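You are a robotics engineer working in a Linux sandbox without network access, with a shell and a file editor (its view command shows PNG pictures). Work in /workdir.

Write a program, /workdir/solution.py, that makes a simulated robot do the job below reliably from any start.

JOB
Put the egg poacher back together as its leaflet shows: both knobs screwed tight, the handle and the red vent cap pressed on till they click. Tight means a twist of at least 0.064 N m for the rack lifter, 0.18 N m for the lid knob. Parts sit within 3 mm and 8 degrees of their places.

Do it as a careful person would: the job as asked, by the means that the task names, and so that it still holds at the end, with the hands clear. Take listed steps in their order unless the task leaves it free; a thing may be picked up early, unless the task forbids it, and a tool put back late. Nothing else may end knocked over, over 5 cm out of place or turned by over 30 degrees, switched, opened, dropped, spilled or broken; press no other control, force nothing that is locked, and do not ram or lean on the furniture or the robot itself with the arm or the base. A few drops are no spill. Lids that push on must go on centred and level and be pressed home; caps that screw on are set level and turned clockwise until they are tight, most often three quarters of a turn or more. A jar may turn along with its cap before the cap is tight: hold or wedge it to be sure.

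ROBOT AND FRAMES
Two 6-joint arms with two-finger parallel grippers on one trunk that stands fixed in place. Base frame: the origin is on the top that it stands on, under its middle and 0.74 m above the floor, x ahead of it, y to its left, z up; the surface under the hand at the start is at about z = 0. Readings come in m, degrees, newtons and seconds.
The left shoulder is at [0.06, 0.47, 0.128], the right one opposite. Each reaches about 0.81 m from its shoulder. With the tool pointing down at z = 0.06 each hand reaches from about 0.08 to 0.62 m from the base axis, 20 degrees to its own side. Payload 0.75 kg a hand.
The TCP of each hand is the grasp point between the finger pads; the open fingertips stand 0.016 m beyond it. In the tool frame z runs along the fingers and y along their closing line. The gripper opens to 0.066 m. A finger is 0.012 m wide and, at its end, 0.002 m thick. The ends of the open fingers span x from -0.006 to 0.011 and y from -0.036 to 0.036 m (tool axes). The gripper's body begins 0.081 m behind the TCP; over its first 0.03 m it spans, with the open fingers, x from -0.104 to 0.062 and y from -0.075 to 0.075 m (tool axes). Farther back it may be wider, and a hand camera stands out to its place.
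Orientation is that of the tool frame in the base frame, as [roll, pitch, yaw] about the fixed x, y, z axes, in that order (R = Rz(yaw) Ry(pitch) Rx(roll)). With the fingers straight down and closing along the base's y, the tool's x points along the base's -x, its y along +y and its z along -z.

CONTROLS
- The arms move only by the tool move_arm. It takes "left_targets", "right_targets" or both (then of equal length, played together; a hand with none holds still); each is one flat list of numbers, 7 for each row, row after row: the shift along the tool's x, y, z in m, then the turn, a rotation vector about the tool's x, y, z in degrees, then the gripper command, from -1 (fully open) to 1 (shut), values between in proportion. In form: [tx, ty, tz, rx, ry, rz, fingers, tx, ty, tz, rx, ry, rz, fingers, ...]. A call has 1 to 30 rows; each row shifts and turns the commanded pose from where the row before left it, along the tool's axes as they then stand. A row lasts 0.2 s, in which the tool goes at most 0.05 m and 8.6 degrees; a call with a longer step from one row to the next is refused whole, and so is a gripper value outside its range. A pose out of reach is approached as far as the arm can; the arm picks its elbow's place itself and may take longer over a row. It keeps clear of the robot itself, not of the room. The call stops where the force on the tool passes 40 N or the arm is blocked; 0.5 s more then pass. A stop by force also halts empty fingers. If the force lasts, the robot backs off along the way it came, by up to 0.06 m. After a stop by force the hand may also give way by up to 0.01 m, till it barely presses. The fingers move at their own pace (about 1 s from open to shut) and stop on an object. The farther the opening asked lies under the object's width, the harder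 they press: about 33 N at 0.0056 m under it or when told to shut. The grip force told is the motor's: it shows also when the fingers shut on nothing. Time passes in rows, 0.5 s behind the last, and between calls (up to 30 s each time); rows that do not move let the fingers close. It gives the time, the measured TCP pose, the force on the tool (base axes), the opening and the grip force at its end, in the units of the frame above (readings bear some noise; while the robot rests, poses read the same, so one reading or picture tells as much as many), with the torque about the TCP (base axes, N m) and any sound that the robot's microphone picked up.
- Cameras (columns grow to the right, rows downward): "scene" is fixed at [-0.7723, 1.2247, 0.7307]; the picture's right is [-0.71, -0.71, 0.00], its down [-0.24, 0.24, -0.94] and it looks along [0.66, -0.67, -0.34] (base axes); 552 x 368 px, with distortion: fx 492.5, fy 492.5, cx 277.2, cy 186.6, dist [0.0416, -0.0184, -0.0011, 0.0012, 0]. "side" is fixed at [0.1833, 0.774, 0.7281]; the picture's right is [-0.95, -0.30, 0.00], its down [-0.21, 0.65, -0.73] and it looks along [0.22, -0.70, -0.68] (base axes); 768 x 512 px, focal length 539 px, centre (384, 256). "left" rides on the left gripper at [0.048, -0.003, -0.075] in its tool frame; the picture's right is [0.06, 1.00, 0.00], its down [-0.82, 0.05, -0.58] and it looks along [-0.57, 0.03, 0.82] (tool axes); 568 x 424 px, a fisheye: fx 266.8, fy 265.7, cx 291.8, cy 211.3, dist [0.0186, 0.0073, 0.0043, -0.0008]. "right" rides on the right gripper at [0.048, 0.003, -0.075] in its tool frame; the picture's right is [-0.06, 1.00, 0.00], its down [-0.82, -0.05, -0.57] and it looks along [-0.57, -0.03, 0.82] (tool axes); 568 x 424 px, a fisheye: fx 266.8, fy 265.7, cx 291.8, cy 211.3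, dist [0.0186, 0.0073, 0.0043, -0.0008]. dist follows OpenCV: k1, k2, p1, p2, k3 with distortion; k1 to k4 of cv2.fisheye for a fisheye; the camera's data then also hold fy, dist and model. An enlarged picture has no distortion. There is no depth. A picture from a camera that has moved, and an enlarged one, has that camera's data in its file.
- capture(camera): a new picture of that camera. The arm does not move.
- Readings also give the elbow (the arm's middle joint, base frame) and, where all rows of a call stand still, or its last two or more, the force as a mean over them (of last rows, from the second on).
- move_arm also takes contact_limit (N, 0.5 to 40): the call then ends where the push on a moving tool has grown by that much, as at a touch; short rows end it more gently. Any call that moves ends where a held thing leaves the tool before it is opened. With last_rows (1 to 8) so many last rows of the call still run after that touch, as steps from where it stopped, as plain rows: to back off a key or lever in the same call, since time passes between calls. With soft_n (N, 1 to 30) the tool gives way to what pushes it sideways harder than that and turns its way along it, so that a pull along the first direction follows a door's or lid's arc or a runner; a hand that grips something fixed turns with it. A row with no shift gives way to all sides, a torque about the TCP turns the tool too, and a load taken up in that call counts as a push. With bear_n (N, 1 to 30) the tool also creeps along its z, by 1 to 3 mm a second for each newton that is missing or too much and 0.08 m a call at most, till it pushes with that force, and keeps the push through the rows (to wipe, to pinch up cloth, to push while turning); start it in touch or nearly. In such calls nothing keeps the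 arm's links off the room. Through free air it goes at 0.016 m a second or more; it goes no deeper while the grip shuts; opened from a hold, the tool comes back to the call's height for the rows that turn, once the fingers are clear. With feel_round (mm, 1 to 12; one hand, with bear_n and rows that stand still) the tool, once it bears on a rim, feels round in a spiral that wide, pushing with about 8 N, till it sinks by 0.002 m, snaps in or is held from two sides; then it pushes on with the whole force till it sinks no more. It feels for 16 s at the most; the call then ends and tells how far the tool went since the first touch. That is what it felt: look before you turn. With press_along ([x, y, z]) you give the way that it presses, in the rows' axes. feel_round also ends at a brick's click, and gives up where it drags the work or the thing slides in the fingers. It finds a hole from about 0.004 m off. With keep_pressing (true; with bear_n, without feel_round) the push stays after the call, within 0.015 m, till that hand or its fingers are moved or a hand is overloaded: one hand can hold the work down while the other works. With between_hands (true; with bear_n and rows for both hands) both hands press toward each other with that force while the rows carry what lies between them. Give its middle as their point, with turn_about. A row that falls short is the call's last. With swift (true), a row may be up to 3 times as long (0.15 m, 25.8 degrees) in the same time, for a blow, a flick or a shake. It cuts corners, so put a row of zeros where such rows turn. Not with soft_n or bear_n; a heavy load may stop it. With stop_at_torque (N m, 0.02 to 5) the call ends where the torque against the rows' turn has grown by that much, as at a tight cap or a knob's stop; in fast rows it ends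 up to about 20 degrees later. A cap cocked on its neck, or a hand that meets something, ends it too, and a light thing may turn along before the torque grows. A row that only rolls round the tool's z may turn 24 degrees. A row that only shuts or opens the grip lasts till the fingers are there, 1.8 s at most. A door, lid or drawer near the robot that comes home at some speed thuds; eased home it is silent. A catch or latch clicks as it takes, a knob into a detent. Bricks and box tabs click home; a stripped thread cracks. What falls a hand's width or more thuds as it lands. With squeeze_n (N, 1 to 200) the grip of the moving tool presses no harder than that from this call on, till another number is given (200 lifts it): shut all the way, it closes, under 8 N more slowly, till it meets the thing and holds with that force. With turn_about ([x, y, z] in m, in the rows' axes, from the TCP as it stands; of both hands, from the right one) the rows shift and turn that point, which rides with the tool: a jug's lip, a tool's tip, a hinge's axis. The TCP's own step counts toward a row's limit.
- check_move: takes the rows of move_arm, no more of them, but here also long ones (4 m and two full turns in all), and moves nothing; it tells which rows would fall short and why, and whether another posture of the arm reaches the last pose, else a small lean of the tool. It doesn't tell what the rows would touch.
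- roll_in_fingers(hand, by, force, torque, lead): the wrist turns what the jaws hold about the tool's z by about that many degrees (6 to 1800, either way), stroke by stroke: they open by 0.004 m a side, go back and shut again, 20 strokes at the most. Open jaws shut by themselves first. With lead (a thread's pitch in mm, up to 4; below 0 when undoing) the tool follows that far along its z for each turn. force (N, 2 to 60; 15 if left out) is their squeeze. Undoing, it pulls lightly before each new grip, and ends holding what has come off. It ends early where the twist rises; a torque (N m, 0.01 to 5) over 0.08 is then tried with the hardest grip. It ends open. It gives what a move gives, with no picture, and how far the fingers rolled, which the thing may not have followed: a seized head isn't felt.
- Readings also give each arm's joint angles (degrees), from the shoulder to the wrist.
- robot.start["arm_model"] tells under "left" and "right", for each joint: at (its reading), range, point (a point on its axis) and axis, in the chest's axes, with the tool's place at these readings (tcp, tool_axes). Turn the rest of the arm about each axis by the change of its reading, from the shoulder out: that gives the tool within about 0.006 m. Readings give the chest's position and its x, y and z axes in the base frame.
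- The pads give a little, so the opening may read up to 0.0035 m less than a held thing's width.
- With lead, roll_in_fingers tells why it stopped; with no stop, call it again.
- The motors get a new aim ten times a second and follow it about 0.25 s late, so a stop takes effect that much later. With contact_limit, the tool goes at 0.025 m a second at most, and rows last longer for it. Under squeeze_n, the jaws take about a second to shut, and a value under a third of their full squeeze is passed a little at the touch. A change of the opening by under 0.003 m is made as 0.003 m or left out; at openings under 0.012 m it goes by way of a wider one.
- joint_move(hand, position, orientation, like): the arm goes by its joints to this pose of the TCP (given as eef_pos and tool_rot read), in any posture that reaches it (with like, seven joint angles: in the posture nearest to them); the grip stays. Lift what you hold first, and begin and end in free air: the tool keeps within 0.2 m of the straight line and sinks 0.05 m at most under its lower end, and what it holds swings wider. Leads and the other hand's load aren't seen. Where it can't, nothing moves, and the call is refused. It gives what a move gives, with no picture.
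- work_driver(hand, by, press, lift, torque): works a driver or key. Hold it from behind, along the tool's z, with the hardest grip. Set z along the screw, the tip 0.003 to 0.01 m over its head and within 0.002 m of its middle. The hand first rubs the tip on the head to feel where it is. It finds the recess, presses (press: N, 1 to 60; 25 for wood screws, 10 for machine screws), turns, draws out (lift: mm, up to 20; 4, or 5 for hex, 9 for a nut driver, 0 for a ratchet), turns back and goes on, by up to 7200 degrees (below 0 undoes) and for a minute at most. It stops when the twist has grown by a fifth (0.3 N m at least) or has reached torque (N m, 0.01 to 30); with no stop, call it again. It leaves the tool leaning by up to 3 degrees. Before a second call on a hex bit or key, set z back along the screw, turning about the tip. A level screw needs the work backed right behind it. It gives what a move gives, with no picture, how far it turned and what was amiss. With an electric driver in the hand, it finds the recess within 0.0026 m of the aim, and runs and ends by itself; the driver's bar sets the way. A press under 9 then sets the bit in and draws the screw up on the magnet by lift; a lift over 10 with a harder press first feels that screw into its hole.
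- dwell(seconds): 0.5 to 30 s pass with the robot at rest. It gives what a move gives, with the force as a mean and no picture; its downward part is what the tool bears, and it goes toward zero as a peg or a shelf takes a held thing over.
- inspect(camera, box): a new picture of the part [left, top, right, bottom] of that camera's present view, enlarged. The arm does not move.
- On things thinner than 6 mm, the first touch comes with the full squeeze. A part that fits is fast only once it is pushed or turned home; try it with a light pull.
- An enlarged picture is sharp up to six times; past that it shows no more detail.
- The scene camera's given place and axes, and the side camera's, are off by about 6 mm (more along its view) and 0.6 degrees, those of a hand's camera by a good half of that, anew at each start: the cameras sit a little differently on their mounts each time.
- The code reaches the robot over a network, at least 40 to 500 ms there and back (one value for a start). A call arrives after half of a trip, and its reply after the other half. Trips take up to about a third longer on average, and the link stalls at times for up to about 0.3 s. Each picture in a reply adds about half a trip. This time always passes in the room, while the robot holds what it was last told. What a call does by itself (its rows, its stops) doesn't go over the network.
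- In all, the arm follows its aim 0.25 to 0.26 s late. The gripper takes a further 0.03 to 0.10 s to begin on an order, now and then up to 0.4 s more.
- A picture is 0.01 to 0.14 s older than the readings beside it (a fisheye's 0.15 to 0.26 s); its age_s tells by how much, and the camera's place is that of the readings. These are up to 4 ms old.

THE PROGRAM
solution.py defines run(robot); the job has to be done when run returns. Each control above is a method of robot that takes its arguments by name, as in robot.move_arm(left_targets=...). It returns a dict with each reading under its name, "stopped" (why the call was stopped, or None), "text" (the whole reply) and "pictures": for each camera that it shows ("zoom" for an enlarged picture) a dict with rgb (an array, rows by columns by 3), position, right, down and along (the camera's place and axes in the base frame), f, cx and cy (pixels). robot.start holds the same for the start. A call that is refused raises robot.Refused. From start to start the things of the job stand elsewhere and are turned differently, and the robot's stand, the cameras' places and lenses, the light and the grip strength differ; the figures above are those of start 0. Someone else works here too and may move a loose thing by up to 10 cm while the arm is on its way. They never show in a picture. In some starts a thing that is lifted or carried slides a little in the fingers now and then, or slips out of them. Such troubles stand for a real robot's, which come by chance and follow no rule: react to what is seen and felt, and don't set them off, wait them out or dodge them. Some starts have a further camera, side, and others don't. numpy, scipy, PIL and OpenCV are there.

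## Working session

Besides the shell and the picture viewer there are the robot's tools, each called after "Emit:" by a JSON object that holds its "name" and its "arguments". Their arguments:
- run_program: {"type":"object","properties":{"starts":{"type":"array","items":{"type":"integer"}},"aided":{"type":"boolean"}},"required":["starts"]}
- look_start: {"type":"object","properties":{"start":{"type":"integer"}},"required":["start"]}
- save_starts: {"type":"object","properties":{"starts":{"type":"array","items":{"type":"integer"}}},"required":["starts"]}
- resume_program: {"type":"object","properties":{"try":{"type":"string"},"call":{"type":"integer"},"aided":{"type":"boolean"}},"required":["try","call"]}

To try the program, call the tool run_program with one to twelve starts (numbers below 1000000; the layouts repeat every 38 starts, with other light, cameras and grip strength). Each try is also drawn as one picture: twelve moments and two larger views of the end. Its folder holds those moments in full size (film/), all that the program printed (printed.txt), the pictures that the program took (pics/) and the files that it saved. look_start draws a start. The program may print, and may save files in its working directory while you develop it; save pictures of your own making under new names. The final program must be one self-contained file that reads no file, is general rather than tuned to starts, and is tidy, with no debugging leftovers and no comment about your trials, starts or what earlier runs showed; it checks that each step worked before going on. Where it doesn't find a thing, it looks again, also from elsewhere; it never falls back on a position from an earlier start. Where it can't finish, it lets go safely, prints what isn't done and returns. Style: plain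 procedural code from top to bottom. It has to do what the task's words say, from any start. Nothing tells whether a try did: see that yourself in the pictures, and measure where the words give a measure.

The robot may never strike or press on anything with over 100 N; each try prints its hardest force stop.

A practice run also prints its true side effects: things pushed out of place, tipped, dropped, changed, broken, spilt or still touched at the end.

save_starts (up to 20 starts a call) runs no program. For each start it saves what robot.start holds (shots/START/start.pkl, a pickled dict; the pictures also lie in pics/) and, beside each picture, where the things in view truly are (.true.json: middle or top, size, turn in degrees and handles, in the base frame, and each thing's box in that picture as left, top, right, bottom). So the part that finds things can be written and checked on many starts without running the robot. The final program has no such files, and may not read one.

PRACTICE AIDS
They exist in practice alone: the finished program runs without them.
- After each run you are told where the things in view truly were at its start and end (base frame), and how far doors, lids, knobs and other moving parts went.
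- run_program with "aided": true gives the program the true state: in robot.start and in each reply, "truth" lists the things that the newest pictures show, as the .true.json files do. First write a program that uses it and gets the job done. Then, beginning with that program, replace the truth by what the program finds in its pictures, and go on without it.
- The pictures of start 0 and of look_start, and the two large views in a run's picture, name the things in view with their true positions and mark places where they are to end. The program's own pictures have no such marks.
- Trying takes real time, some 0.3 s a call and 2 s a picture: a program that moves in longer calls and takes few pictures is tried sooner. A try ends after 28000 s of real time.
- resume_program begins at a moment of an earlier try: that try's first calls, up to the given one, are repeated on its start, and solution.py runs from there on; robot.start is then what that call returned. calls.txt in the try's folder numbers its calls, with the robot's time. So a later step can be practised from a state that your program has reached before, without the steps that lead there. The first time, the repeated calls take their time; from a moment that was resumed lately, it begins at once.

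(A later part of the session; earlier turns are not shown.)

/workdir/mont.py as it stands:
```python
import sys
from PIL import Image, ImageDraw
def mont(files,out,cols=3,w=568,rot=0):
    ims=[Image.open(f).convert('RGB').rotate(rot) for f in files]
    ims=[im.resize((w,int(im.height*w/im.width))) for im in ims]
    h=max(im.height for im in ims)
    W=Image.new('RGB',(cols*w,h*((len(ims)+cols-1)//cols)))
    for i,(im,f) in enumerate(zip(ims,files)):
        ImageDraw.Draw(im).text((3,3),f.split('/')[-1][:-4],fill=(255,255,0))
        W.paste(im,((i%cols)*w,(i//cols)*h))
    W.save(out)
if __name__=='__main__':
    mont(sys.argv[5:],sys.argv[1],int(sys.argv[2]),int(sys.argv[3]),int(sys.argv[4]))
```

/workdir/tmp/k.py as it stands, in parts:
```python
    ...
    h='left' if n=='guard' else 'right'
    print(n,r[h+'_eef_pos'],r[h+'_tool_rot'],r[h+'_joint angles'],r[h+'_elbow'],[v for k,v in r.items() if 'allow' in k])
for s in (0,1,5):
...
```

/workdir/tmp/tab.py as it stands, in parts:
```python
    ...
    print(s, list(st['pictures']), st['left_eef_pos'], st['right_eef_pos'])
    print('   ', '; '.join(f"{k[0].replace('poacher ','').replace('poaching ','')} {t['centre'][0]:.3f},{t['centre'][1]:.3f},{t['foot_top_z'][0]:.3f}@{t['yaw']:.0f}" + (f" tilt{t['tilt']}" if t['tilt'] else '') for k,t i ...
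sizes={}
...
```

View /workdir/tmp/a.png

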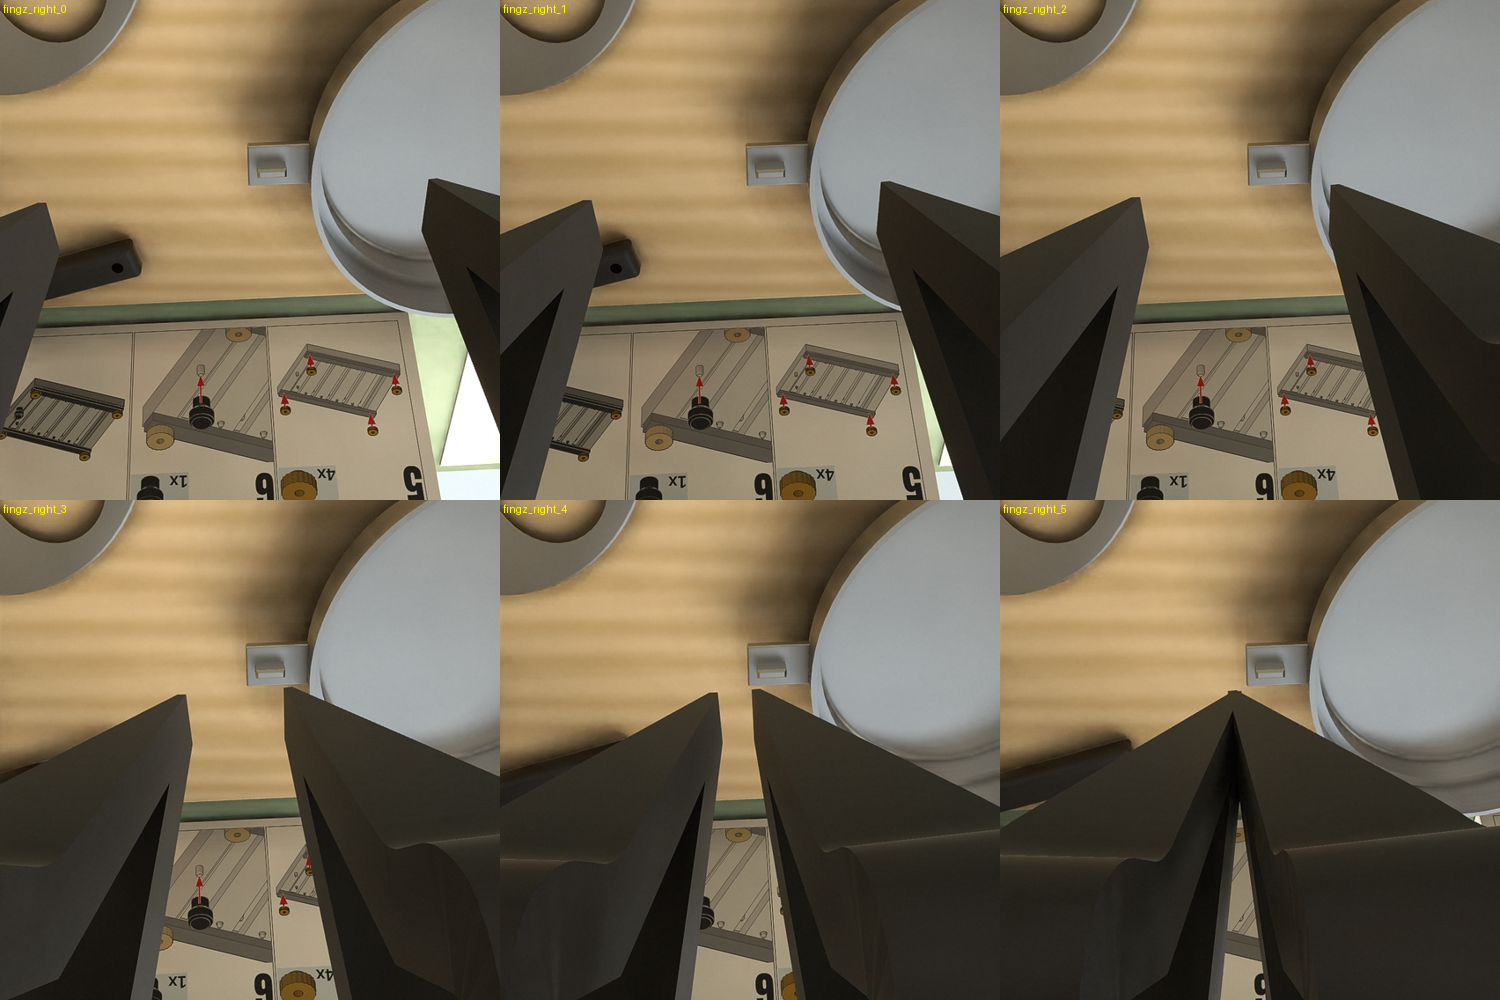

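```bash
cd /workdir; cat > vis0.py <<'EOF'
import numpy as np, cv2, pickle, json, glob
from scipy.spatial.transform import Rotation as Rot
from scipy.optimize import least_squares
def rv(v): return cv2.Rodrigues(np.array(v,float))[0]
def rz(a): return rv([0,0,np.radians(a)])
def campose(pic):
    R=np.c_[pic['right'],pic['down'],pic['along']]; u,_,v=np.linalg.svd(R)
    return u@v, np.array(pic['position'],float)
def pix(pic,C):
    x,y,z=C[...,0],C[...,1],C[...,2]
    if pic.get('model')=='fisheye':
        r=np.hypot(x,y)+1e-12; th=np.arctan2(r,z); k=pic['dist']; t2=th*th
        d=th*(1+t2*(k[0]+t2*(k[1]+t2*(k[2]+t2*k[3]))))/r
        return np.stack([pic['f']*x*d+pic['cx'],pic['fy']*y*d+pic['cy']],-1)
    z=np.maximum(z,1e-3)
    return np.stack([pic['f']*x/z+pic['cx'],pic['f']*y/z+pic['cy']],-1)
def unpix(pic,uv):
    uv=np.asarray(uv,float)
    x=(uv[...,0]-pic['cx'])/pic['f']; y=(uv[...,1]-pic['cy'])/pic.get('fy',pic['f'])
    if pic.get('model')=='fisheye':
        d=np.hypot(x,y)+1e-12; th=d.copy(); k=pic['dist']
        for _ in range(8):
            t2=th*th; th=d/(1+t2*(k[0]+t2*(k[1]+t2*(k[2]+t2*k[3]))))
        return np.stack([x/d*np.sin(th),y/d*np.sin(th),np.cos(th)],-1)
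    v=np.stack([x,y,np.ones_like(x)],-1); return v/np.linalg.norm(v,axis=-1,keepdims=True)
def circle(r,z,c=(0,0),n=60):
    a=np.arange(n)*2*np.pi/n
    return np.c_[c[0]+r*np.cos(a),c[1]+r*np.sin(a),np.full(n,z)], np.c_[-np.sin(a),np.cos(a),0*a]
def line(a,b,n=10):
    a,b=np.array(a,float),np.array(b,float); t=(np.arange(n)[:,None]+.5)/n
    return a+t*(b-a), np.tile((b-a)/np.linalg.norm(b-a),(n,1))
def join(L): return np.vstack([l[0] for l in L]),np.vstack([l[1] for l in L])
def prep(pic,s=0.8):
    return cv2.GaussianBlur(np.sqrt(pic['rgb'].astype(np.float32)+8),(0,0),s)
def normals(pic,C,T):
    uv=pix(pic,C); t=pix(pic,C+1e-4*T)-uv; t/=np.linalg.norm(t,axis=-1,keepdims=True)+1e-12
    return uv,np.stack([t[...,1],-t[...,0]],-1)
def profile(img,uv,n,offs):
    t=np.stack([-n[:,1],n[:,0]],-1); out=0
    for s in(-1.5,0,1.5):
        p=(uv+s*t)[:,None]+offs[None,:,None]*n[:,None]
        out=out+cv2.remap(img,p[...,0].astype(np.float32),p[...,1].astype(np.float32),cv2.INTER_LINEAR,borderMode=cv2.BORDER_REPLICATE)
    return out/3
def edges(img,uv,n,w):
    offs=np.arange(-w-1,w+1.01,0.5); p=profile(img,uv,n,offs)
    g=np.linalg.norm(p[:,2:]-p[:,:-2],axis=2); o=offs[1:-1]
    pk=(g[:,1:-1]>=g[:,2:])&(g[:,1:-1]>g[:,:-2])
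    sc=np.minimum(g[:,1:-1],1.0)*pk*np.exp(-(o[1:-1]/w)**2)
    k=sc.argmax(1)+1; i=np.arange(len(uv)); a,b,c=g[i,k-1],g[i,k],g[i,k+1]
    return o[k]+0.25*(a-c)/np.minimum(a-2*b+c,-1e-6), b*(sc.max(1)>0)
def load(f): return pickle.load(open(f,'rb'))
def truths(s):
    th={}
    for f in sorted(glob.glob(f'/workdir/shots/{s}/pics/*.true.json')):
        for t in json.load(open(f))['things']: th[(t['name'],tuple(t['centre']))]=t
    return list(th.values())
def toolpose(r,h): return Rot.from_euler('xyz', r[h+'_tool_rot'], degrees=True).as_matrix(), np.array(r[h+'_eef_pos'])
def draw(pic,uv,out=None,sc=2,col=(255,0,255),im=None):
    if im is None: im=cv2.resize(pic['rgb'],None,fx=sc,fy=sc,interpolation=cv2.INTER_CUBIC)
    for u,v in uv:
        if abs(u)<5000 and abs(v)<5000: cv2.circle(im,(int(((u+.5)*sc-.5)*16),int(((v+.5)*sc-.5)*16)),14,col,-1,cv2.LINE_AA,4)
    if out: cv2.imwrite(out,im[...,::-1])
    return im
EOF
cat > tmp/cal.py <<'EOF'
import sys; sys.path.insert(0,'/workdir')
from vis0 import *
G=dict(pan_ro=0.0995,pan_ri=0.0965,pan_z=0.058,pan_off=0.0155,rack_r=0.093,rack_z=0.008,hole_r=0.029,hole_c=0.037,lid_ro=0.099,lid_zo=0.006,lid_ri=0.087,lid_zi=0.009,cup_ro=0.033,cup_ri=0.027,cup_z=0.027,cup_off=0.0015)
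def world(T,G):
    L=[]
    for t in T:
        n=t['name']; m=None; off=0
        if t['tilt']: continue
        if n=='poacher pan': m=[circle(G['pan_ro'],G['pan_z'],n=90),circle(G['pan_ri'],G['pan_z'],n=90)]; off=G['pan_off']
        if n=='poacher rack': m=[circle(G['rack_r'],G['rack_z'],n=90)]+[circle(G['hole_r'],G['rack_z'],(a*G['hole_c'],b*G['hole_c']),30) for a in(1,-1) for b in(1,-1)]
        if n=='poacher lid': m=[circle(G['lid_ro'],G['lid_zo'],n=90),circle(G['lid_ri'],G['lid_zi'],n=90)]
        if n=='poaching cup': m=[circle(G['cup_ro'],G['cup_z'],n=40),circle(G['cup_ri'],G['cup_z'],n=40)]; off=G['cup_off']
        if n=='poacher board':
            c=[(.44,.175,.012),(-.44,.175,.012),(-.44,-.175,.012),(.44,-.175,.012)]; m=[line(c[i],c[i-1],40) for i in range(4)]
        if m:
            P,D=join(m); R=rz(t['yaw']); L.append(((P-[off,0,0])@R.T+[t['centre'][0],t['centre'][1],t['foot_top_z'][0]],D@R.T))
    return join(L)
def masks(run):
    M={}
    for h in('left','right'):
        a=np.array([load(f)['rgb'].max(2) for f in glob.glob(f'{run}/cal*_{h}.pkl')])
        m=(np.percentile(a,85,axis=0)<90).astype(np.uint8); M[h]=cv2.dilate(m,np.ones((7,7),np.uint8)); M[h][[0,1,2,-1,-2,-3]]=1; M[h][:,[0,1,2,-1,-2,-3]]=1
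    return M
def tocam(pic,tcp,x,P,D):
    Rc,tc=campose(pic); E=rv(x[:3]); R=E@Rc; t=E@(tc-tcp)+tcp+x[3:]
    return (P-t)@R,D@R
def vis(m,uv):
    u=np.clip(uv[...,0].round().astype(int),0,567); v=np.clip(uv[...,1].round().astype(int),0,423); return m[v,u]==0,u,v
if __name__=='__main__':
  for s in(1,5):
    run=f'runs/007_start{s}'; T=truths(s); P,D=world(T,G); M=masks(run); out={}
    for f in sorted(glob.glob(run+'/cal*.pkl')):
        h=f.split('_')[-1][:-4]; pic=load(f); Rt,tcp=toolpose(pic['r'],h)
        im=prep(pic,2.5); gx=cv2.Sobel(im,-1,1,0)/8; gy=cv2.Sobel(im,-1,0,1)/8
        best=(-1,0)
        for a in np.mgrid[-7.5:8:1.5,-7.5:8:1.5,-6:7:2].reshape(3,-1).T:
            x=np.r_[np.radians(a),0,0,0]; uv,n=normals(pic,*tocam(pic,tcp,x,P[::2],D[::2])); ok,u,v=vis(M[h],uv)
            sc=(np.minimum(np.linalg.norm(gx[v,u]*n[:,:1]+gy[v,u]*n[:,1:],axis=1),.4)*ok).sum()
            if sc>best[0]: best=(sc,x)
        x=best[1]; img=prep(pic)
        for w in(12,9,6,6,4,3,2,2):
            uv,n=normals(pic,*tocam(pic,tcp,x,P,D)); ok=vis(M[h],uv)[0]; o,g=edges(img,uv,n,w); ok&=g>0.25
            q=uv+o[:,None]*n
            x=least_squares(lambda x:((pix(pic,tocam(pic,tcp,x,P[ok],D[ok])[0])-q[ok])*n[ok]).sum(1),x,loss='cauchy',f_scale=w/4,x_scale=[.01]*3+[.002]*3).x
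        out[f]=x
        print(f[-15:],tcp.round(2),pic['r'][h+'_joint angles'][-1],'rot',np.degrees(x[:3]).round(1),'t',(x[3:]*1e3).round(1),ok.sum(),np.median(abs(o[ok])).round(2))
        draw(pic,uv[vis(M[h],uv)[0]],f[:-4]+'_fit.png')
    pickle.dump(out,open(run+'/poses.pk','wb'))
EOF
time python3 tmp/cal.py
```

```text
cal00_right.pkl [ 0.33 -0.08  0.13] 95.5 rot [ 7.6 -4.8  5.1] t [ 0.9  1.7 -0.7] 156 0.56
cal01_right.pkl [ 0.33 -0.08  0.13] 55.2 rot [-0.1 -4.   3.1] t [-0.3 14.3 -3.8] 310 0.63
cal02_right.pkl [ 0.33 -0.08  0.13] 9.8 rot [-0.3 -4.1  2.5] t [-4.8 14.7 -3.5] 331 0.74
cal03_right.pkl [ 0.33 -0.08  0.13] -34.8 rot [ 0.1 -3.7  2.8] t [-7.2  6.6 -1.4] 550 0.47
cal04_right.pkl [ 0.33 -0.08  0.13] -80.1 rot [-0.1 -3.8  2.7] t [-4.6  1.6 -2.2] 466 0.41
cal05_right.pkl [ 0.33 -0.08  0.13] -124.7 rot [ 0.  -3.8  2.5] t [ 1.2  3.4 -2.1] 224 0.67
cal06_right.pkl [ 0.33 -0.08  0.13] -34.6 rot [ 0.2 -3.8  2.9] t [-7.1  6.3 -2.9] 557 0.51
cal07_right.pkl [ 0.33 -0.08  0.13] -31.6 rot [ 0.7 -3.6  2.7] t [-6.2  5.8  0.6] 440 0.54
cal08_right.pkl [ 0.33 -0.08  0.13] -42.6 rot [-0.8 -3.7  2.8] t [-8.8  6.  -7.6] 543 0.49
cal09_right.pkl [ 0.33 -0.08  0.2 ] 10.3 rot [ 0.4 -4.6  1.9] t [-4.  11.8  2. ] 453 0.56
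cal10_right.pkl [ 0.33 -0.08  0.13] 10.3 rot [-0.2 -4.1  2.6] t [-4.1 15.3 -2.1] 314 0.71
cal11_right.pkl [ 0.36 -0.02  0.12] 11.3 rot [-0.3 -2.9  1.1] t [-3.9  1.3  3.1] 270 0.95
cal12_right.pkl [ 0.45 -0.15  0.11] -5.9 rot [2.2 6.  4.1] t [-0.5 -8.2  1.4] 119 0.81
cal13_right.pkl [ 0.45 -0.25  0.11] -61.1 rot [-1.5 -3.1  3.2] t [-2.5  4.6 -3.3] 653 0.61
cal14_right.pkl [ 0.45 -0.35  0.11] -72.9 rot [ 1.  -3.1  4.1] t [-2.2 -1.1 -3.8] 630 0.72
cal15_right.pkl [ 0.33 -0.35  0.11] -20.8 rot [ 1.5 -6.5  3.3] t [-5.8  1.5 -1. ] 245 0.51
cal16_right.pkl [ 0.27 -0.25  0.1 ] 26.9 rot [ 7.4 -7.2  3. ] t [-2.2 -5.8 -5. ] 239 0.89
cal17_right.pkl [ 0.2  -0.15  0.1 ] 66.7 rot [ 1.1 -3.8  3.2] t [ 1.9 15.5 -2.9] 293 0.52
cal18_right.pkl [ 0.14 -0.1   0.1 ] 78.0 rot [ 1.5 -4.2  3.6] t [-0.5 13.6 -7.8] 236 0.43
cal19_right.pkl [0.2 0.  0.1] 73.2 rot [ 1.2 -3.8  3.3] t [-3.3 14.6 -6.1] 381 0.59
cal20_right.pkl [0.22 0.07 0.1 ] 73.2 rot [ 5.7 -3.4  5. ] t [-2.7  9.8 -2.8] 274 0.87
cal21_right.pkl [ 0.25 -0.1   0.3 ] 62.7 rot [-0.  -3.9  1.5] t [-0.4 17.6 -8.2] 761 0.63
cal22_right.pkl [ 0.3  -0.3   0.25] 34.6 rot [-1.1 -4.   1.9] t [ 4.4  8.8 -0.3] 426 0.39
/cal23_left.pkl [0.33 0.08 0.13] 95.2 rot [ 2.9 -2.6 -5. ] t [2.7 4.5 1.7] 368 0.48
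/cal24_left.pkl [0.33 0.08 0.13] 54.8 rot [ 2.2 -2.8 -5.2] t [5.8 3.2 1.2] 266 0.41
/cal25_left.pkl [0.33 0.08 0.12] 10.1 rot [ 2.7 -3.1 -4.7] t [ 5.7 -1.  -2.3] 348 0.5
/cal26_left.pkl [0.33 0.08 0.13] -35.1 rot [ 2.8 -3.2 -5. ] t [ 3.8 -2.1 -1.2] 513 0.52
/cal27_left.pkl [0.33 0.08 0.13] -79.9 rot [ 2.7 -2.8 -4.9] t [ 0.9 -2.2  0.3] 371 0.73
/cal28_left.pkl [0.33 0.08 0.13] -124.8 rot [ 1.8 -2.4 -5.2] t [-0.2  0.3 -0.3] 313 0.39
/cal29_left.pkl [0.33 0.08 0.13] -34.8 rot [ 2.8 -3.1 -5. ] t [ 3.6 -1.9 -0.1] 498 0.51
/cal30_left.pkl [0.33 0.08 0.13] -31.7 rot [ 2.3 -2.5 -4.3] t [ 3.4 -3.1  2.7] 400 0.48
/cal31_left.pkl [0.33 0.08 0.13] -42.8 rot [ 3.  -3.5 -5.3] t [ 1.6 -2.  -4.7] 469 0.47
/cal32_left.pkl [0.33 0.08 0.2 ] 10.7 rot [ 2.4 -3.6 -4.1] t [4.8 1.4 1. ] 448 0.55
/cal33_left.pkl [0.33 0.08 0.13] 10.2 rot [ 2.8 -3.3 -4.7] t [ 4.7 -2.1 -1.5] 345 0.53
/cal34_left.pkl [0.36 0.02 0.12] 11.3 rot [ 2.6 -3.5 -4.8] t [ 3.6 -0.4 -0.7] 303 0.57
/cal35_left.pkl [0.45 0.15 0.11] -6.1 rot [-11.    3.1  -4.9] t [-1.9  0.2 -7. ] 155 0.65
/cal36_left.pkl [0.45 0.25 0.11] -60.9 rot [ 3.3 -1.3 -5.3] t [ 3.2 -2.5 -3.2] 598 0.63
/cal37_left.pkl [0.45 0.35 0.11] -73.4 rot [ 3.6 -0.3 -5.3] t [ 1.9  0.2 -1.5] 624 0.59
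/cal38_left.pkl [0.33 0.35 0.11] -20.5 rot [ 3.6 -0.7 -5.3] t [ 4.8  2.2 -0.8] 388 0.57
/cal39_left.pkl [0.27 0.25 0.1 ] 26.5 rot [ 3.  -1.8 -5.7] t [7.6 4.2 0.8] 357 0.59
/cal40_left.pkl [0.2  0.15 0.1 ] 66.7 rot [ 2.3 -2.9 -5.5] t [ 9.9  1.4 -1.3] 413 0.59
/cal41_left.pkl [0.14 0.1  0.1 ] 78.0 rot [ 1.3 -2.9 -5.8] t [9.6 1.  0.9] 441 0.57
/cal42_left.pkl [ 0.2 -0.   0.1] 73.2 rot [ 1.9 -3.4 -5.3] t [ 7.9  4.1 -1. ] 378 0.55
/cal43_left.pkl [ 0.22 -0.07  0.1 ] 73.4 rot [ 2.  -3.1 -4.1] t [6.2 2.6 0.4] 319 0.58
/cal44_left.pkl [0.25 0.1  0.3 ] 62.8 rot [ 2.7 -2.6 -3.2] t [ 6.9  3.3 -2.2] 834 0.6
/cal45_left.pkl [0.3  0.3  0.25] 34.5 rot [ 4.4 -1.1 -4.1] t [7.1 1.5 2.8] 505 0.5
cal00_right.pkl [ 0.33 -0.08  0.13] 95.3 rot [ 2.6 -1.   0.9] t [-8.9  7.8  2.3] 256 0.46
cal01_right.pkl [ 0.33 -0.08  0.13] 55.3 rot [ 2.4 -0.7  1. ] t [-9.6  8.3  1.6] 369 0.71
cal02_right.pkl [ 0.33 -0.08  0.13] 9.7 rot [ 2.  -0.6  0.7] t [-8.5  7.2  2.9] 335 0.67
cal03_right.pkl [ 0.33 -0.08  0.13] -34.9 rot [2.  0.2 0.7] t [-4.9  2.3  5.4] 568 0.61
cal04_right.pkl [ 0.33 -0.08  0.13] -79.7 rot [ 2.8 -0.8  1. ] t [-3.6  3.8  1.8] 553 0.62
cal05_right.pkl [ 0.33 -0.08  0.13] -125.0 rot [ 3.2 -0.2  0.9] t [-1.9  2.9  1.2] 340 0.49
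cal06_right.pkl [ 0.33 -0.08  0.13] -34.7 rot [2.  0.2 1.2] t [-4.8  2.5  5.7] 558 0.61
cal07_right.pkl [ 0.33 -0.08  0.13] -32.1 rot [2.3 0.3 1.3] t [-6.   4.4  1.1] 509 0.63
cal08_right.pkl [ 0.33 -0.08  0.13] -42.6 rot [ 1.7 -0.5 -0.5] t [-5.8 -0.3  4.7] 562 0.6
cal09_right.pkl [ 0.33 -0.08  0.2 ] 10.7 rot [ 2.3 -0.5  0.9] t [-7.8  6.5  3. ] 471 0.78
cal10_right.pkl [ 0.33 -0.08  0.13] 10.2 rot [ 2.1 -0.5  0.6] t [-8.4  7.2  3.1] 344 0.72
cal11_right.pkl [ 0.36 -0.02  0.12] 11.6 rot [ 2.4 -0.6  0.8] t [-8.8  3.1  3.1] 373 0.73
cal12_right.pkl [ 0.45 -0.15  0.11] -5.8 rot [9.2 6.3 5.3] t [ 2.2 -5.7 -8.5] 112 0.73
cal13_right.pkl [ 0.45 -0.25  0.11] -60.9 rot [ 2.2 -1.1  0.7] t [-0.8 -0.4  2.4] 662 0.59
cal14_right.pkl [ 0.45 -0.35  0.11] -73.1 rot [ 2.2 -1.6  0.7] t [ 0.6 -1.5  0.3] 703 0.46
cal15_right.pkl [ 0.33 -0.35  0.11] -20.3 rot [ 2.1 -1.8  0.2] t [-4.8  1.3  1.1] 263 0.45
cal16_right.pkl [ 0.27 -0.25  0.1 ] 26.7 rot [7.6 4.5 2.2] t [ 3.2 -4.8  2.7] 245 0.73
cal17_right.pkl [ 0.2  -0.15  0.1 ] 66.3 rot [3.9 0.2 2.1] t [-5.6  2.6 -0.7] 285 0.52
cal18_right.pkl [ 0.14 -0.1   0.1 ] 78.2 rot [2.5 0.1 1.1] t [-8.4  1.9 -2. ] 235 0.5
cal19_right.pkl [0.2 0.  0.1] 73.3 rot [ 2.2 -0.   0.3] t [-9.8 11.4 -0. ] 420 0.54
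cal20_right.pkl [0.22 0.07 0.1 ] 73.5 rot [2.1 0.1 0.8] t [-8.6 10.5 -0.7] 390 0.65
cal21_right.pkl [ 0.25 -0.1   0.3 ] 62.4 rot [ 2.1 -0.3  1.4] t [-10.2  11.1   1.8] 837 0.58
cal22_right.pkl [ 0.3  -0.3   0.25] 34.6 rot [ 2.  -1.1  1.1] t [-6.1  7.9  4. ] 517 0.53
/cal23_left.pkl [0.33 0.08 0.13] 95.3 rot [ 0.9  0.4 -2.4] t [0.5 6.6 1.2] 406 0.63
/cal24_left.pkl [0.33 0.08 0.13] 54.9 rot [ 0.2 -0.4 -2.6] t [0.1 6.4 3.2] 368 0.49
/cal25_left.pkl [0.33 0.08 0.13] 9.9 rot [ 0.3 -0.8 -2.2] t [3.1 5.1 0.2] 331 0.63
/cal26_left.pkl [0.33 0.08 0.13] -34.8 rot [ 0.2 -1.1 -2. ] t [1.8 2.5 1.6] 542 0.5
/cal27_left.pkl [0.33 0.08 0.13] -80.0 rot [-0.1 -0.7 -2.2] t [0.5 1.1 1.8] 391 0.49
/cal28_left.pkl [0.33 0.08 0.13] -125.1 rot [-0.6  0.2 -2.2] t [-0.5  1.6  1.3] 331 0.45
/cal29_left.pkl [0.33 0.08 0.13] -34.7 rot [ 0.2 -1.1 -2. ] t [1.8 2.7 1.6] 546 0.51
/cal30_left.pkl [0.33 0.08 0.13] -31.7 rot [-0.1 -0.7 -2. ] t [1.1 1.3 2.8] 502 0.54
/cal31_left.pkl [0.33 0.08 0.13] -42.7 rot [ 0.4 -1.3 -1.8] t [ 1.7  3.3 -0.9] 493 0.42
/cal32_left.pkl [0.33 0.08 0.2 ] 10.3 rot [ 0.2 -1.5 -2.1] t [1.1 5.2 1. ] 420 0.57
/cal33_left.pkl [0.33 0.08 0.13] 10.3 rot [ 0.2 -0.9 -2.2] t [2.9 4.9 0.9] 335 0.64
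/cal34_left.pkl [0.36 0.02 0.12] 11.1 rot [ 0.5 -1.4 -2.4] t [1.4 5.  0.9] 310 0.49
/cal35_left.pkl [0.45 0.15 0.11] -5.8 rot [-6.3  6.3 -3. ] t [-3.5 -1.1  6.6] 138 0.82
/cal36_left.pkl [0.45 0.25 0.11] -61.0 rot [-0.4 -0.4 -1.9] t [ 2.2  1.3 -0.4] 606 0.47
/cal37_left.pkl [0.45 0.35 0.11] -73.4 rot [-0.1 -0.1 -1.8] t [1.  0.8 1.1] 666 0.52
/cal38_left.pkl [0.33 0.35 0.11] -20.8 rot [ 0.6 -0.3 -1.4] t [2.8 3.5 0.7] 387 0.63
/cal39_left.pkl [0.27 0.25 0.1 ] 26.9 rot [ 1.4 -0.5 -1.6] t [1.6 4.4 2.1] 384 0.51
/cal40_left.pkl [0.2  0.15 0.1 ] 66.6 rot [ 1.2 -0.3 -1.9] t [4.  5.6 0.5] 416 0.54
/cal41_left.pkl [0.14 0.1  0.1 ] 77.5 rot [ 4.9  1.5 -0.4] t [ 0.6  0.3 11.6] 359 0.79
/cal42_left.pkl [ 0.2 -0.   0.1] 73.5 rot [ 1.1 -0.7 -2.5] t [2.7 8.1 0.7] 400 0.5
/cal43_left.pkl [ 0.22 -0.07  0.1 ] 73.3 rot [ 1.3 -0.4 -2.2] t [3.  4.4 1.9] 347 0.53
/cal44_left.pkl [0.25 0.1  0.3 ] 62.5 rot [ 0.9 -0.3 -2.2] t [ 2.4  6.9 -1.4] 883 0.56
/cal45_left.pkl [0.3  0.3  0.25] 34.7 rot [ 0.8 -0.5 -1.9] t [-0.3  3.8 -1. ] 579 0.52
real	0m25.347s
user	0m25.062s
sys	0m0.350s
```

```bash
cd /workdir; python3 mont.py tmp/a.png 2 900 0 runs/007_start1/cal{03_right,21_right,26_left,44_left}_fit.png
```

```text
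(no output)
```

View /workdir/tmp/a.png

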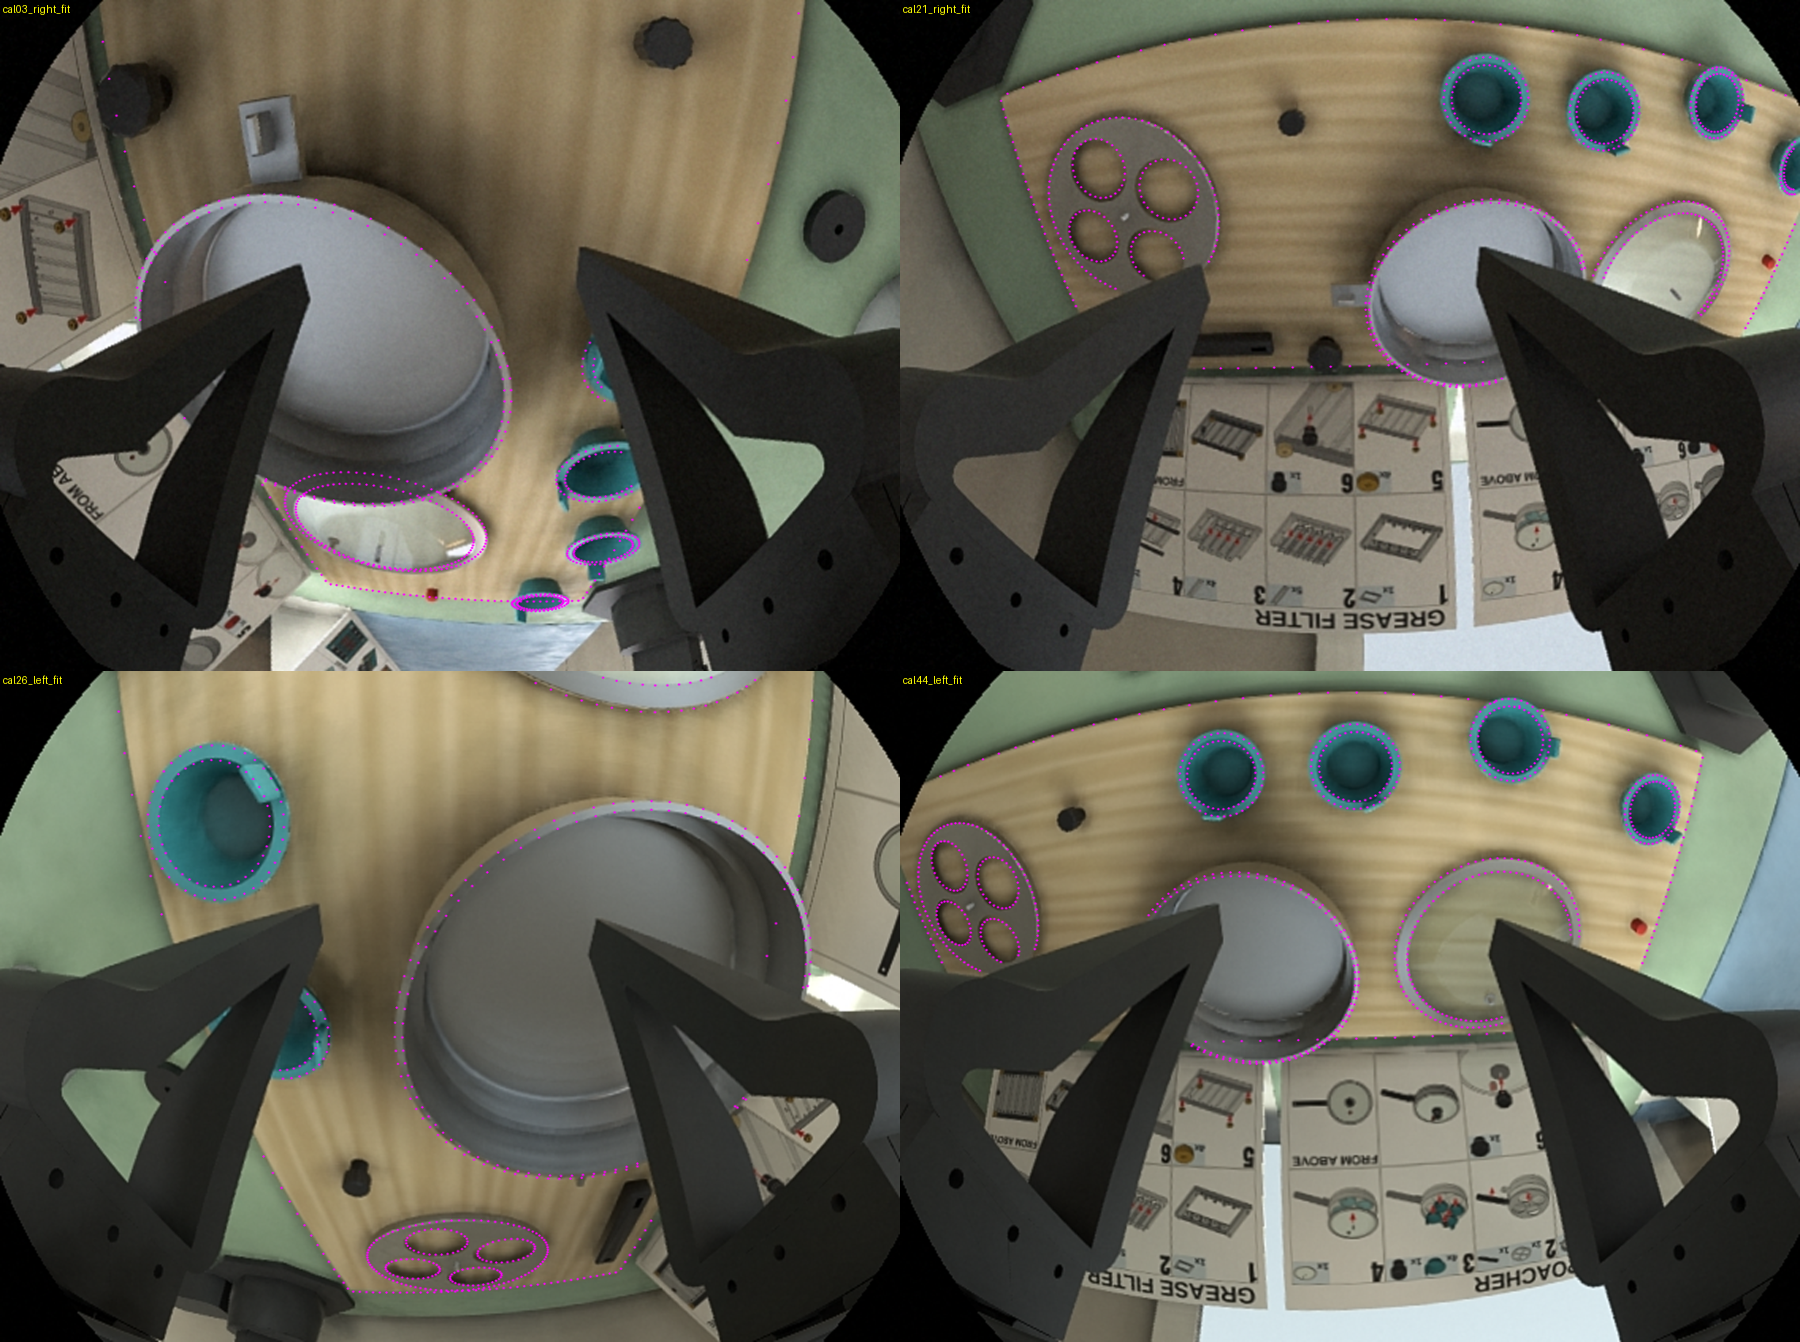

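```bash
cd /workdir; cat > tmp/cal2.py <<'EOF'
import sys; sys.path.insert(0,'/workdir'); sys.path.insert(0,'/workdir/tmp')
from cal import *
bad={1:(0,12,16,20,35,15,11,5),5:(12,16,35,41,17)}
items=[]
for s in(1,5):
    run=f'runs/007_start{s}'; M=masks(run); X=load(run+'/poses.pk'); T=truths(s)
    for f,x in X.items():
        if int(f.split('cal')[1][:2]) in bad[s]: continue
        h=f.split('_')[-1][:-4]; pic=load(f)
        items.append(dict(s=s,f=f,h=h,pic=pic,img=prep(pic,0.6),x=x,tcp=toolpose(pic['r'],h)[1],M=M[h],T=T))
keys=list(G); g=np.array([G[k] for k in keys]); g0=g.copy()
for it,w in enumerate((5,4,4,3,3,2,2,2,1.5,1.5,1.5)):
    W={s:world(truths(s),dict(zip(keys,g))) for s in(1,5)}
    dW={s:[(world(truths(s),dict(zip(keys,g+1e-5*e)))[0]-W[s][0]) for e in np.eye(len(g))] for s in(1,5)}
    H=np.eye(len(g))*1e5; b=-1e5*(g-g0); st=[]; al=[]
    for I in items:
        P,D=W[I['s']]; pic=I['pic']; x=I['x']
        uv,n=normals(pic,*tocam(pic,I['tcp'],x,P,D)); ok=vis(I['M'],uv)[0]; o,gr=edges(I['img'],uv,n,w); ok&=gr>0.25
        fn=lambda x,P:((pix(pic,tocam(pic,I['tcp'],x,P,D)[0])-uv)*n).sum(1)[ok]/1e-5
        Jx=np.array([fn(x+1e-5*e,P) for e in np.eye(6)]).T; Jg=np.array([fn(x,P+d) for d in dW[I['s']]]).T
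        r=o[ok]; wt=1/(1+(r/(w/4))**2); al.append(r)
        A=Jx.T*wt@Jx; B=Jx.T*wt@Jg; Ai=np.linalg.inv(A); bx=Jx.T*wt@r
        H+=Jg.T*wt@Jg-B.T@Ai@B; b+=Jg.T*wt@r-B.T@Ai@bx; st.append((Ai,B,bx))
    dg=np.linalg.solve(H,b); g+=dg
    for I,(Ai,B,bx) in zip(items,st): I['x']=I['x']+Ai@(bx-B@dg)
print(np.median(abs(np.concatenate(al))),{k:round(v*1e3,2) for k,v in zip(keys,g.tolist())})
pickle.dump([{k:I[k] for k in('s','f','h','x','tcp')} for I in items],open('tmp/poses2.pk','wb'))
EOF
python3 tmp/cal2.py
cat > tmp/cal3.py <<'EOF'
import sys; sys.path.insert(0,'/workdir')
from vis0 import *
np.set_printoptions(suppress=True,linewidth=200,precision=2)
items=load('tmp/poses2.pk')
def axes(h,q):
    s=1 if h=='left' else -1; q=np.radians(q); az=-s*q[0]
    u=np.array([np.cos(az),np.sin(az),0]); z=np.array([0,0,1.]); a=np.cross(z,u)
    S=np.array([.06,.47*s,.128]); t1=q[1]+np.radians(11.22); t2=q[1]+q[3]
    E=S+.30585*(np.sin(t1)*u+np.cos(t1)*z); fd=np.sin(t2)*u+np.cos(t2)*z; W=E+.3*fd
    return S,E,W,z,a,fd,u
for s in(1,5):
  for h in('right','left'):
    L=[I for I in items if I['s']==s and I['h']==h]; J=[];Y=[]
    for I in L:
        pic=load(I['f']); r=pic['r']; Rt,tcp=toolpose(r,h); q=r[h+'_joint angles']
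        S,E,W,z,a,fd,u=axes(h,q); zt=Rt[:,2]; a6=np.cross(fd,zt); a6/=np.linalg.norm(a6)
        tw=lambda ax,p:np.r_[ax,np.cross(ax,tcp-p)]
        cols=[tw(z,S),tw(a,S),tw(a,E),tw(fd,W),tw(a6,W),tw(zt,W)]
        cam=np.array(pic['position'])
        cols+=[tw(Rt[:,i],cam) for i in range(2)]+[np.r_[0,0,0,Rt[:,i]] for i in range(3)]
        if len(sys.argv)>1:
            cols+=[tw(a,S)*((W-S)@u-.4),tw(a,E)*((W-E)@u-.28)]
        if len(sys.argv)>2:
            cols+=[np.r_[0,0,0,e] for e in np.eye(3)]
        J.append(np.array(cols).T); Y.append(I['x'])
    J=np.array(J);Y=np.array(Y); w=np.array([1/np.radians(.2)]*3+[1/.0007]*3)
    A=(J*w[:,None]).reshape(-1,J.shape[2]); b=(Y*w).ravel()
    p=least_squares(lambda p:np.r_[A@p-b,p*5],np.zeros(A.shape[1]),loss='soft_l1').x
    res=Y-J@p
    print(s,h,'joints',np.degrees(p[:6]),'mount',np.degrees(p[6:8]),p[8:11]*1e3,p[11:]*100,'\n  rms',np.degrees(res[:,:3].std(0)),res[:,3:].std(0)*1e3, 'med',np.degrees(np.median(abs(res[:,:3]),0)),np.median(abs(res[:,3:]),0)*1e3)
EOF
python3 tmp/cal3.py; echo; python3 tmp/cal3.py 1; echo;python3 tmp/cal3.py 1 1
```

```text
0.1906268149614334 {'pan_ro': 97.95, 'pan_ri': 94.81, 'pan_z': 59.67, 'pan_off': 15.95, 'rack_r': 92.94, 'rack_z': 9.75, 'hole_r': 30.5, 'hole_c': 35.38, 'lid_ro': 98.91, 'lid_zo': 10.1, 'lid_ri': 87.86, 'lid_zi': 12.04, 'cup_ro': 34.47, 'cup_ri': 28.07, 'cup_z': 27.76, 'cup_off': -0.02}
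1 right joints [ 1.84 -0.03  0.12 -3.23 -2.29 -0.53] mount [-0.03 -0.22] [0.86 6.4  2.6 ] [] 
  rms [0.82 0.19 0.2 ] [1.42 1.61 2.48] med [0.17 0.11 0.07] [0.63 0.6  0.74]
1 left joints [-1.08  0.88 -1.15  3.56  1.13  3.33] mount [-0.23  0.05] [-4.41  0.93 -2.38] [] 
  rms [0.15 0.13 0.08] [0.8  0.63 1.42] med [0.07 0.06 0.05] [0.59 0.5  0.97]
5 right joints [ 0.39 -1.05  1.62  1.18 -2.84 -0.66] mount [ 0.13 -0.18] [ 4.33  1.18 -2.16] [] 
  rms [0.16 0.1  0.18] [0.64 1.38 1.5 ] med [0.04 0.05 0.03] [0.41 0.54 0.5 ]
5 left joints [ 0.16  0.27 -0.13  0.25  0.44  2.18] mount [-0.61 -0.39] [-0.27  1.66 -4.22] [] 
  rms [0.11 0.08 0.07] [0.35 0.64 0.83] med [0.08 0.05 0.03] [0.18 0.3  0.37]

1 right joints [ 1.81 -0.16  0.08 -3.22 -2.13 -0.55] mount [-0.   -0.21] [0.82 6.65 3.49] [  3.48 -12.51] 
  rms [0.81 0.18 0.2 ] [1.31 1.66 2.47] med [0.11 0.09 0.07] [0.66 0.77 0.86]
1 left joints [-1.07  1.04 -1.2   3.56  1.2   3.34] mount [-0.22  0.02] [-4.14  0.89 -2.6 ] [ -1.72 -10.95] 
  rms [0.16 0.16 0.08] [0.72 0.63 1.12] med [0.13 0.07 0.05] [0.56 0.29 0.68]
5 right joints [ 0.39 -1.27  1.5   1.17 -2.6  -0.65] mount [ 0.12 -0.16] [ 4.28  1.23 -0.82] [ 4.6 -9.6] 
  rms [0.18 0.15 0.18] [0.53 1.43 0.69] med [0.1  0.09 0.03] [0.42 0.49 0.41]
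5 left joints [ 0.16  0.29 -0.12  0.25  0.47  2.19] mount [-0.61 -0.4 ] [-0.24  1.65 -4.21] [-0.13 -5.05] 
  rms [0.11 0.09 0.07] [0.37 0.62 0.78] med [0.08 0.04 0.04] [0.19 0.36 0.3 ]

1 right joints [ 1.04  0.2   0.35 -3.25 -2.73 -1.32] mount [-0.03 -0.2 ] [-0.03  5.61  6.41] [  2.   -12.96  -0.68   0.27   0.68] 
  rms [0.82 0.21 0.21] [0.66 1.13 2.5 ] med [0.14 0.1  0.08] [0.33 0.43 0.85]
1 left joints [-1.16  0.32 -0.47  3.57  1.11  3.25] mount [-0.22  0.  ] [-3.42  1.18 -0.84] [-0.4  -0.91  0.27 -0.28  0.06] 
  rms [0.16 0.12 0.08] [0.28 0.31 1.15] med [0.1  0.06 0.05] [0.13 0.17 0.72]
5 right joints [-0.27  0.03  0.2   1.17 -2.53 -1.31] mount [ 0.13 -0.16] [3.75 1.19 0.21] [ 0.98 -4.61 -0.77 -0.14  0.4 ] 
  rms [0.16 0.1  0.18] [0.57 1.12 0.42] med [0.04 0.05 0.03] [0.18 0.18 0.36]
5 left joints [-0.15  0.02  0.34  0.24  0.26  1.88] mount [-0.61 -0.4 ] [-0.06  1.4  -2.21] [ 0.75 -6.12  0.29  0.05  0.25] 
  rms [0.11 0.08 0.07] [0.28 0.36 0.79] med [0.07 0.04 0.03] [0.11 0.16 0.33]
```

```bash
cd /workdir
cat > tmp/fing.py <<'EOF'
import sys; sys.path.insert(0,'/workdir')
from vis0 import *
np.set_printoptions(suppress=True,linewidth=200,precision=2)
F=np.array([[.0125,.022,-.02],[.006,.0015,.016],[.006,0,.016],[-.006,0,.016],[-.0125,0,-.02]])
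items=[]
for k,(s,h) in enumerate([(1,'right'),(1,'left'),(5,'right'),(5,'left')]):
    for i in range(5):
        pic=load(f'runs/007_start{s}/fingz_{h}_{i}.pkl'); Rt,tcp=toolpose(pic['r'],h); Rc,tc=campose(pic)
        items.append(dict(k=k,pic=pic,R=Rt.T@Rc,t=Rt.T@(tc-tcp),w=pic['r'][h+'_width'],img=prep(pic,1.0),n=f'{s}{h}{i}'))
print([(I['w']) for I in items[:5]],items[0]['t']*1e3,items[5]['t']*1e3,items[0]['R'],items[10]['t']*1e3)
def model(F,w):
    L=[]
    for s in(1,-1):
        Q=(F+[0,w/2,0])*[1,s,1]
        L+=[line(Q[0],Q[1],20),line(Q[1],Q[2],2),line(Q[2],Q[3],10),line(Q[3],Q[4],20)]
    return join(L)
def unpack(p):
    f=F.copy(); f[0,:2]+=p[0:2]; f[1,1]+=p[2]; f[1:3,0]+=p[3]; f[3,0]-=p[3]; f[4,0]+=p[4]; f[4,1]+=p[5]; f[1:4,1]+=p[6]; f[3,2]+=p[7]
    return f,p[8:].reshape(4,3)
p=np.r_[np.zeros(8),np.array([[.86,6.4,2.6],[-4.1,.9,-2.4],[4.3,1.2,-1],[-.2,1.6,-4.2]]).ravel()*1e-3]
def cam(p,I):
    f,m=unpack(p); P,D=model(f,I['w']); return (P-I['t']-m[I['k']])@I['R'],D@I['R']
for w in(40,30,20,12,8,5,3,2):
    for I in items:
        uv,n=normals(I['pic'],*cam(p,I)); o,g=edges(I['img'],uv,n,w); I['q']=uv+o[:,None]*n; I['nn']=n; I['ok']=(g>.3)&(uv>3).all(1)&(uv<564).all(1); I['o']=o
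    p=least_squares(lambda p:np.concatenate([((pix(I['pic'],cam(p,I)[0])-I['q'])*I['nn']).sum(1)[I['ok']] for I in items]+[p[:8]*50]),p,loss='cauchy',f_scale=w/4,x_scale=1e-3).x
f,m=unpack(p); print(f*1e3,m*1e3,[np.median(abs(I['o'][I['ok']])).round(2) for I in items])
ims=[draw(I['pic'],pix(I['pic'],cam(p,I)[0]),sc=1) for I in (items[0],items[7],items[13],items[15])]
cv2.imwrite('tmp/a.png',np.vstack([np.hstack(ims[:2]),np.hstack(ims[2:])])[...,::-1])
EOF
python3 tmp/fing.py
```

```text
[0.0661, 0.0502, 0.0331, 0.0171, 0.0061] [ 48.22   2.37 -75.  ] [ 48.16  -2.87 -76.  ] [[-0.06 -0.82 -0.57]
 [ 1.   -0.05 -0.04]
 [ 0.   -0.57  0.82]] [ 47.82   2.6  -75.  ]
[[ 11.94  17.85 -20.  ]
 [  5.05   1.53  16.  ]
 [  5.05  -0.13  16.  ]
 [ -5.05  -0.13  16.08]
 [-17.66   3.42 -20.  ]] [[-4.45  5.97  2.98]
 [-6.7   1.49  1.12]
 [ 0.36  1.1  -0.19]
 [-4.14  2.72 -1.69]] [np.float64(0.49), np.float64(0.32), np.float64(0.36), np.float64(0.16), np.float64(0.21), np.float64(0.36), np.float64(0.42), np.float64(0.59), np.float64(0.44), np.float64(0.55), np.float64(0.61), np.float64(0.36), np.float64(0.24), np.float64(0.54), np.float64(0.27), np.float64(0.46), np.float64(0.48), np.float64(0.53), np.float64(0.6), np.float64(0.57)]
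```

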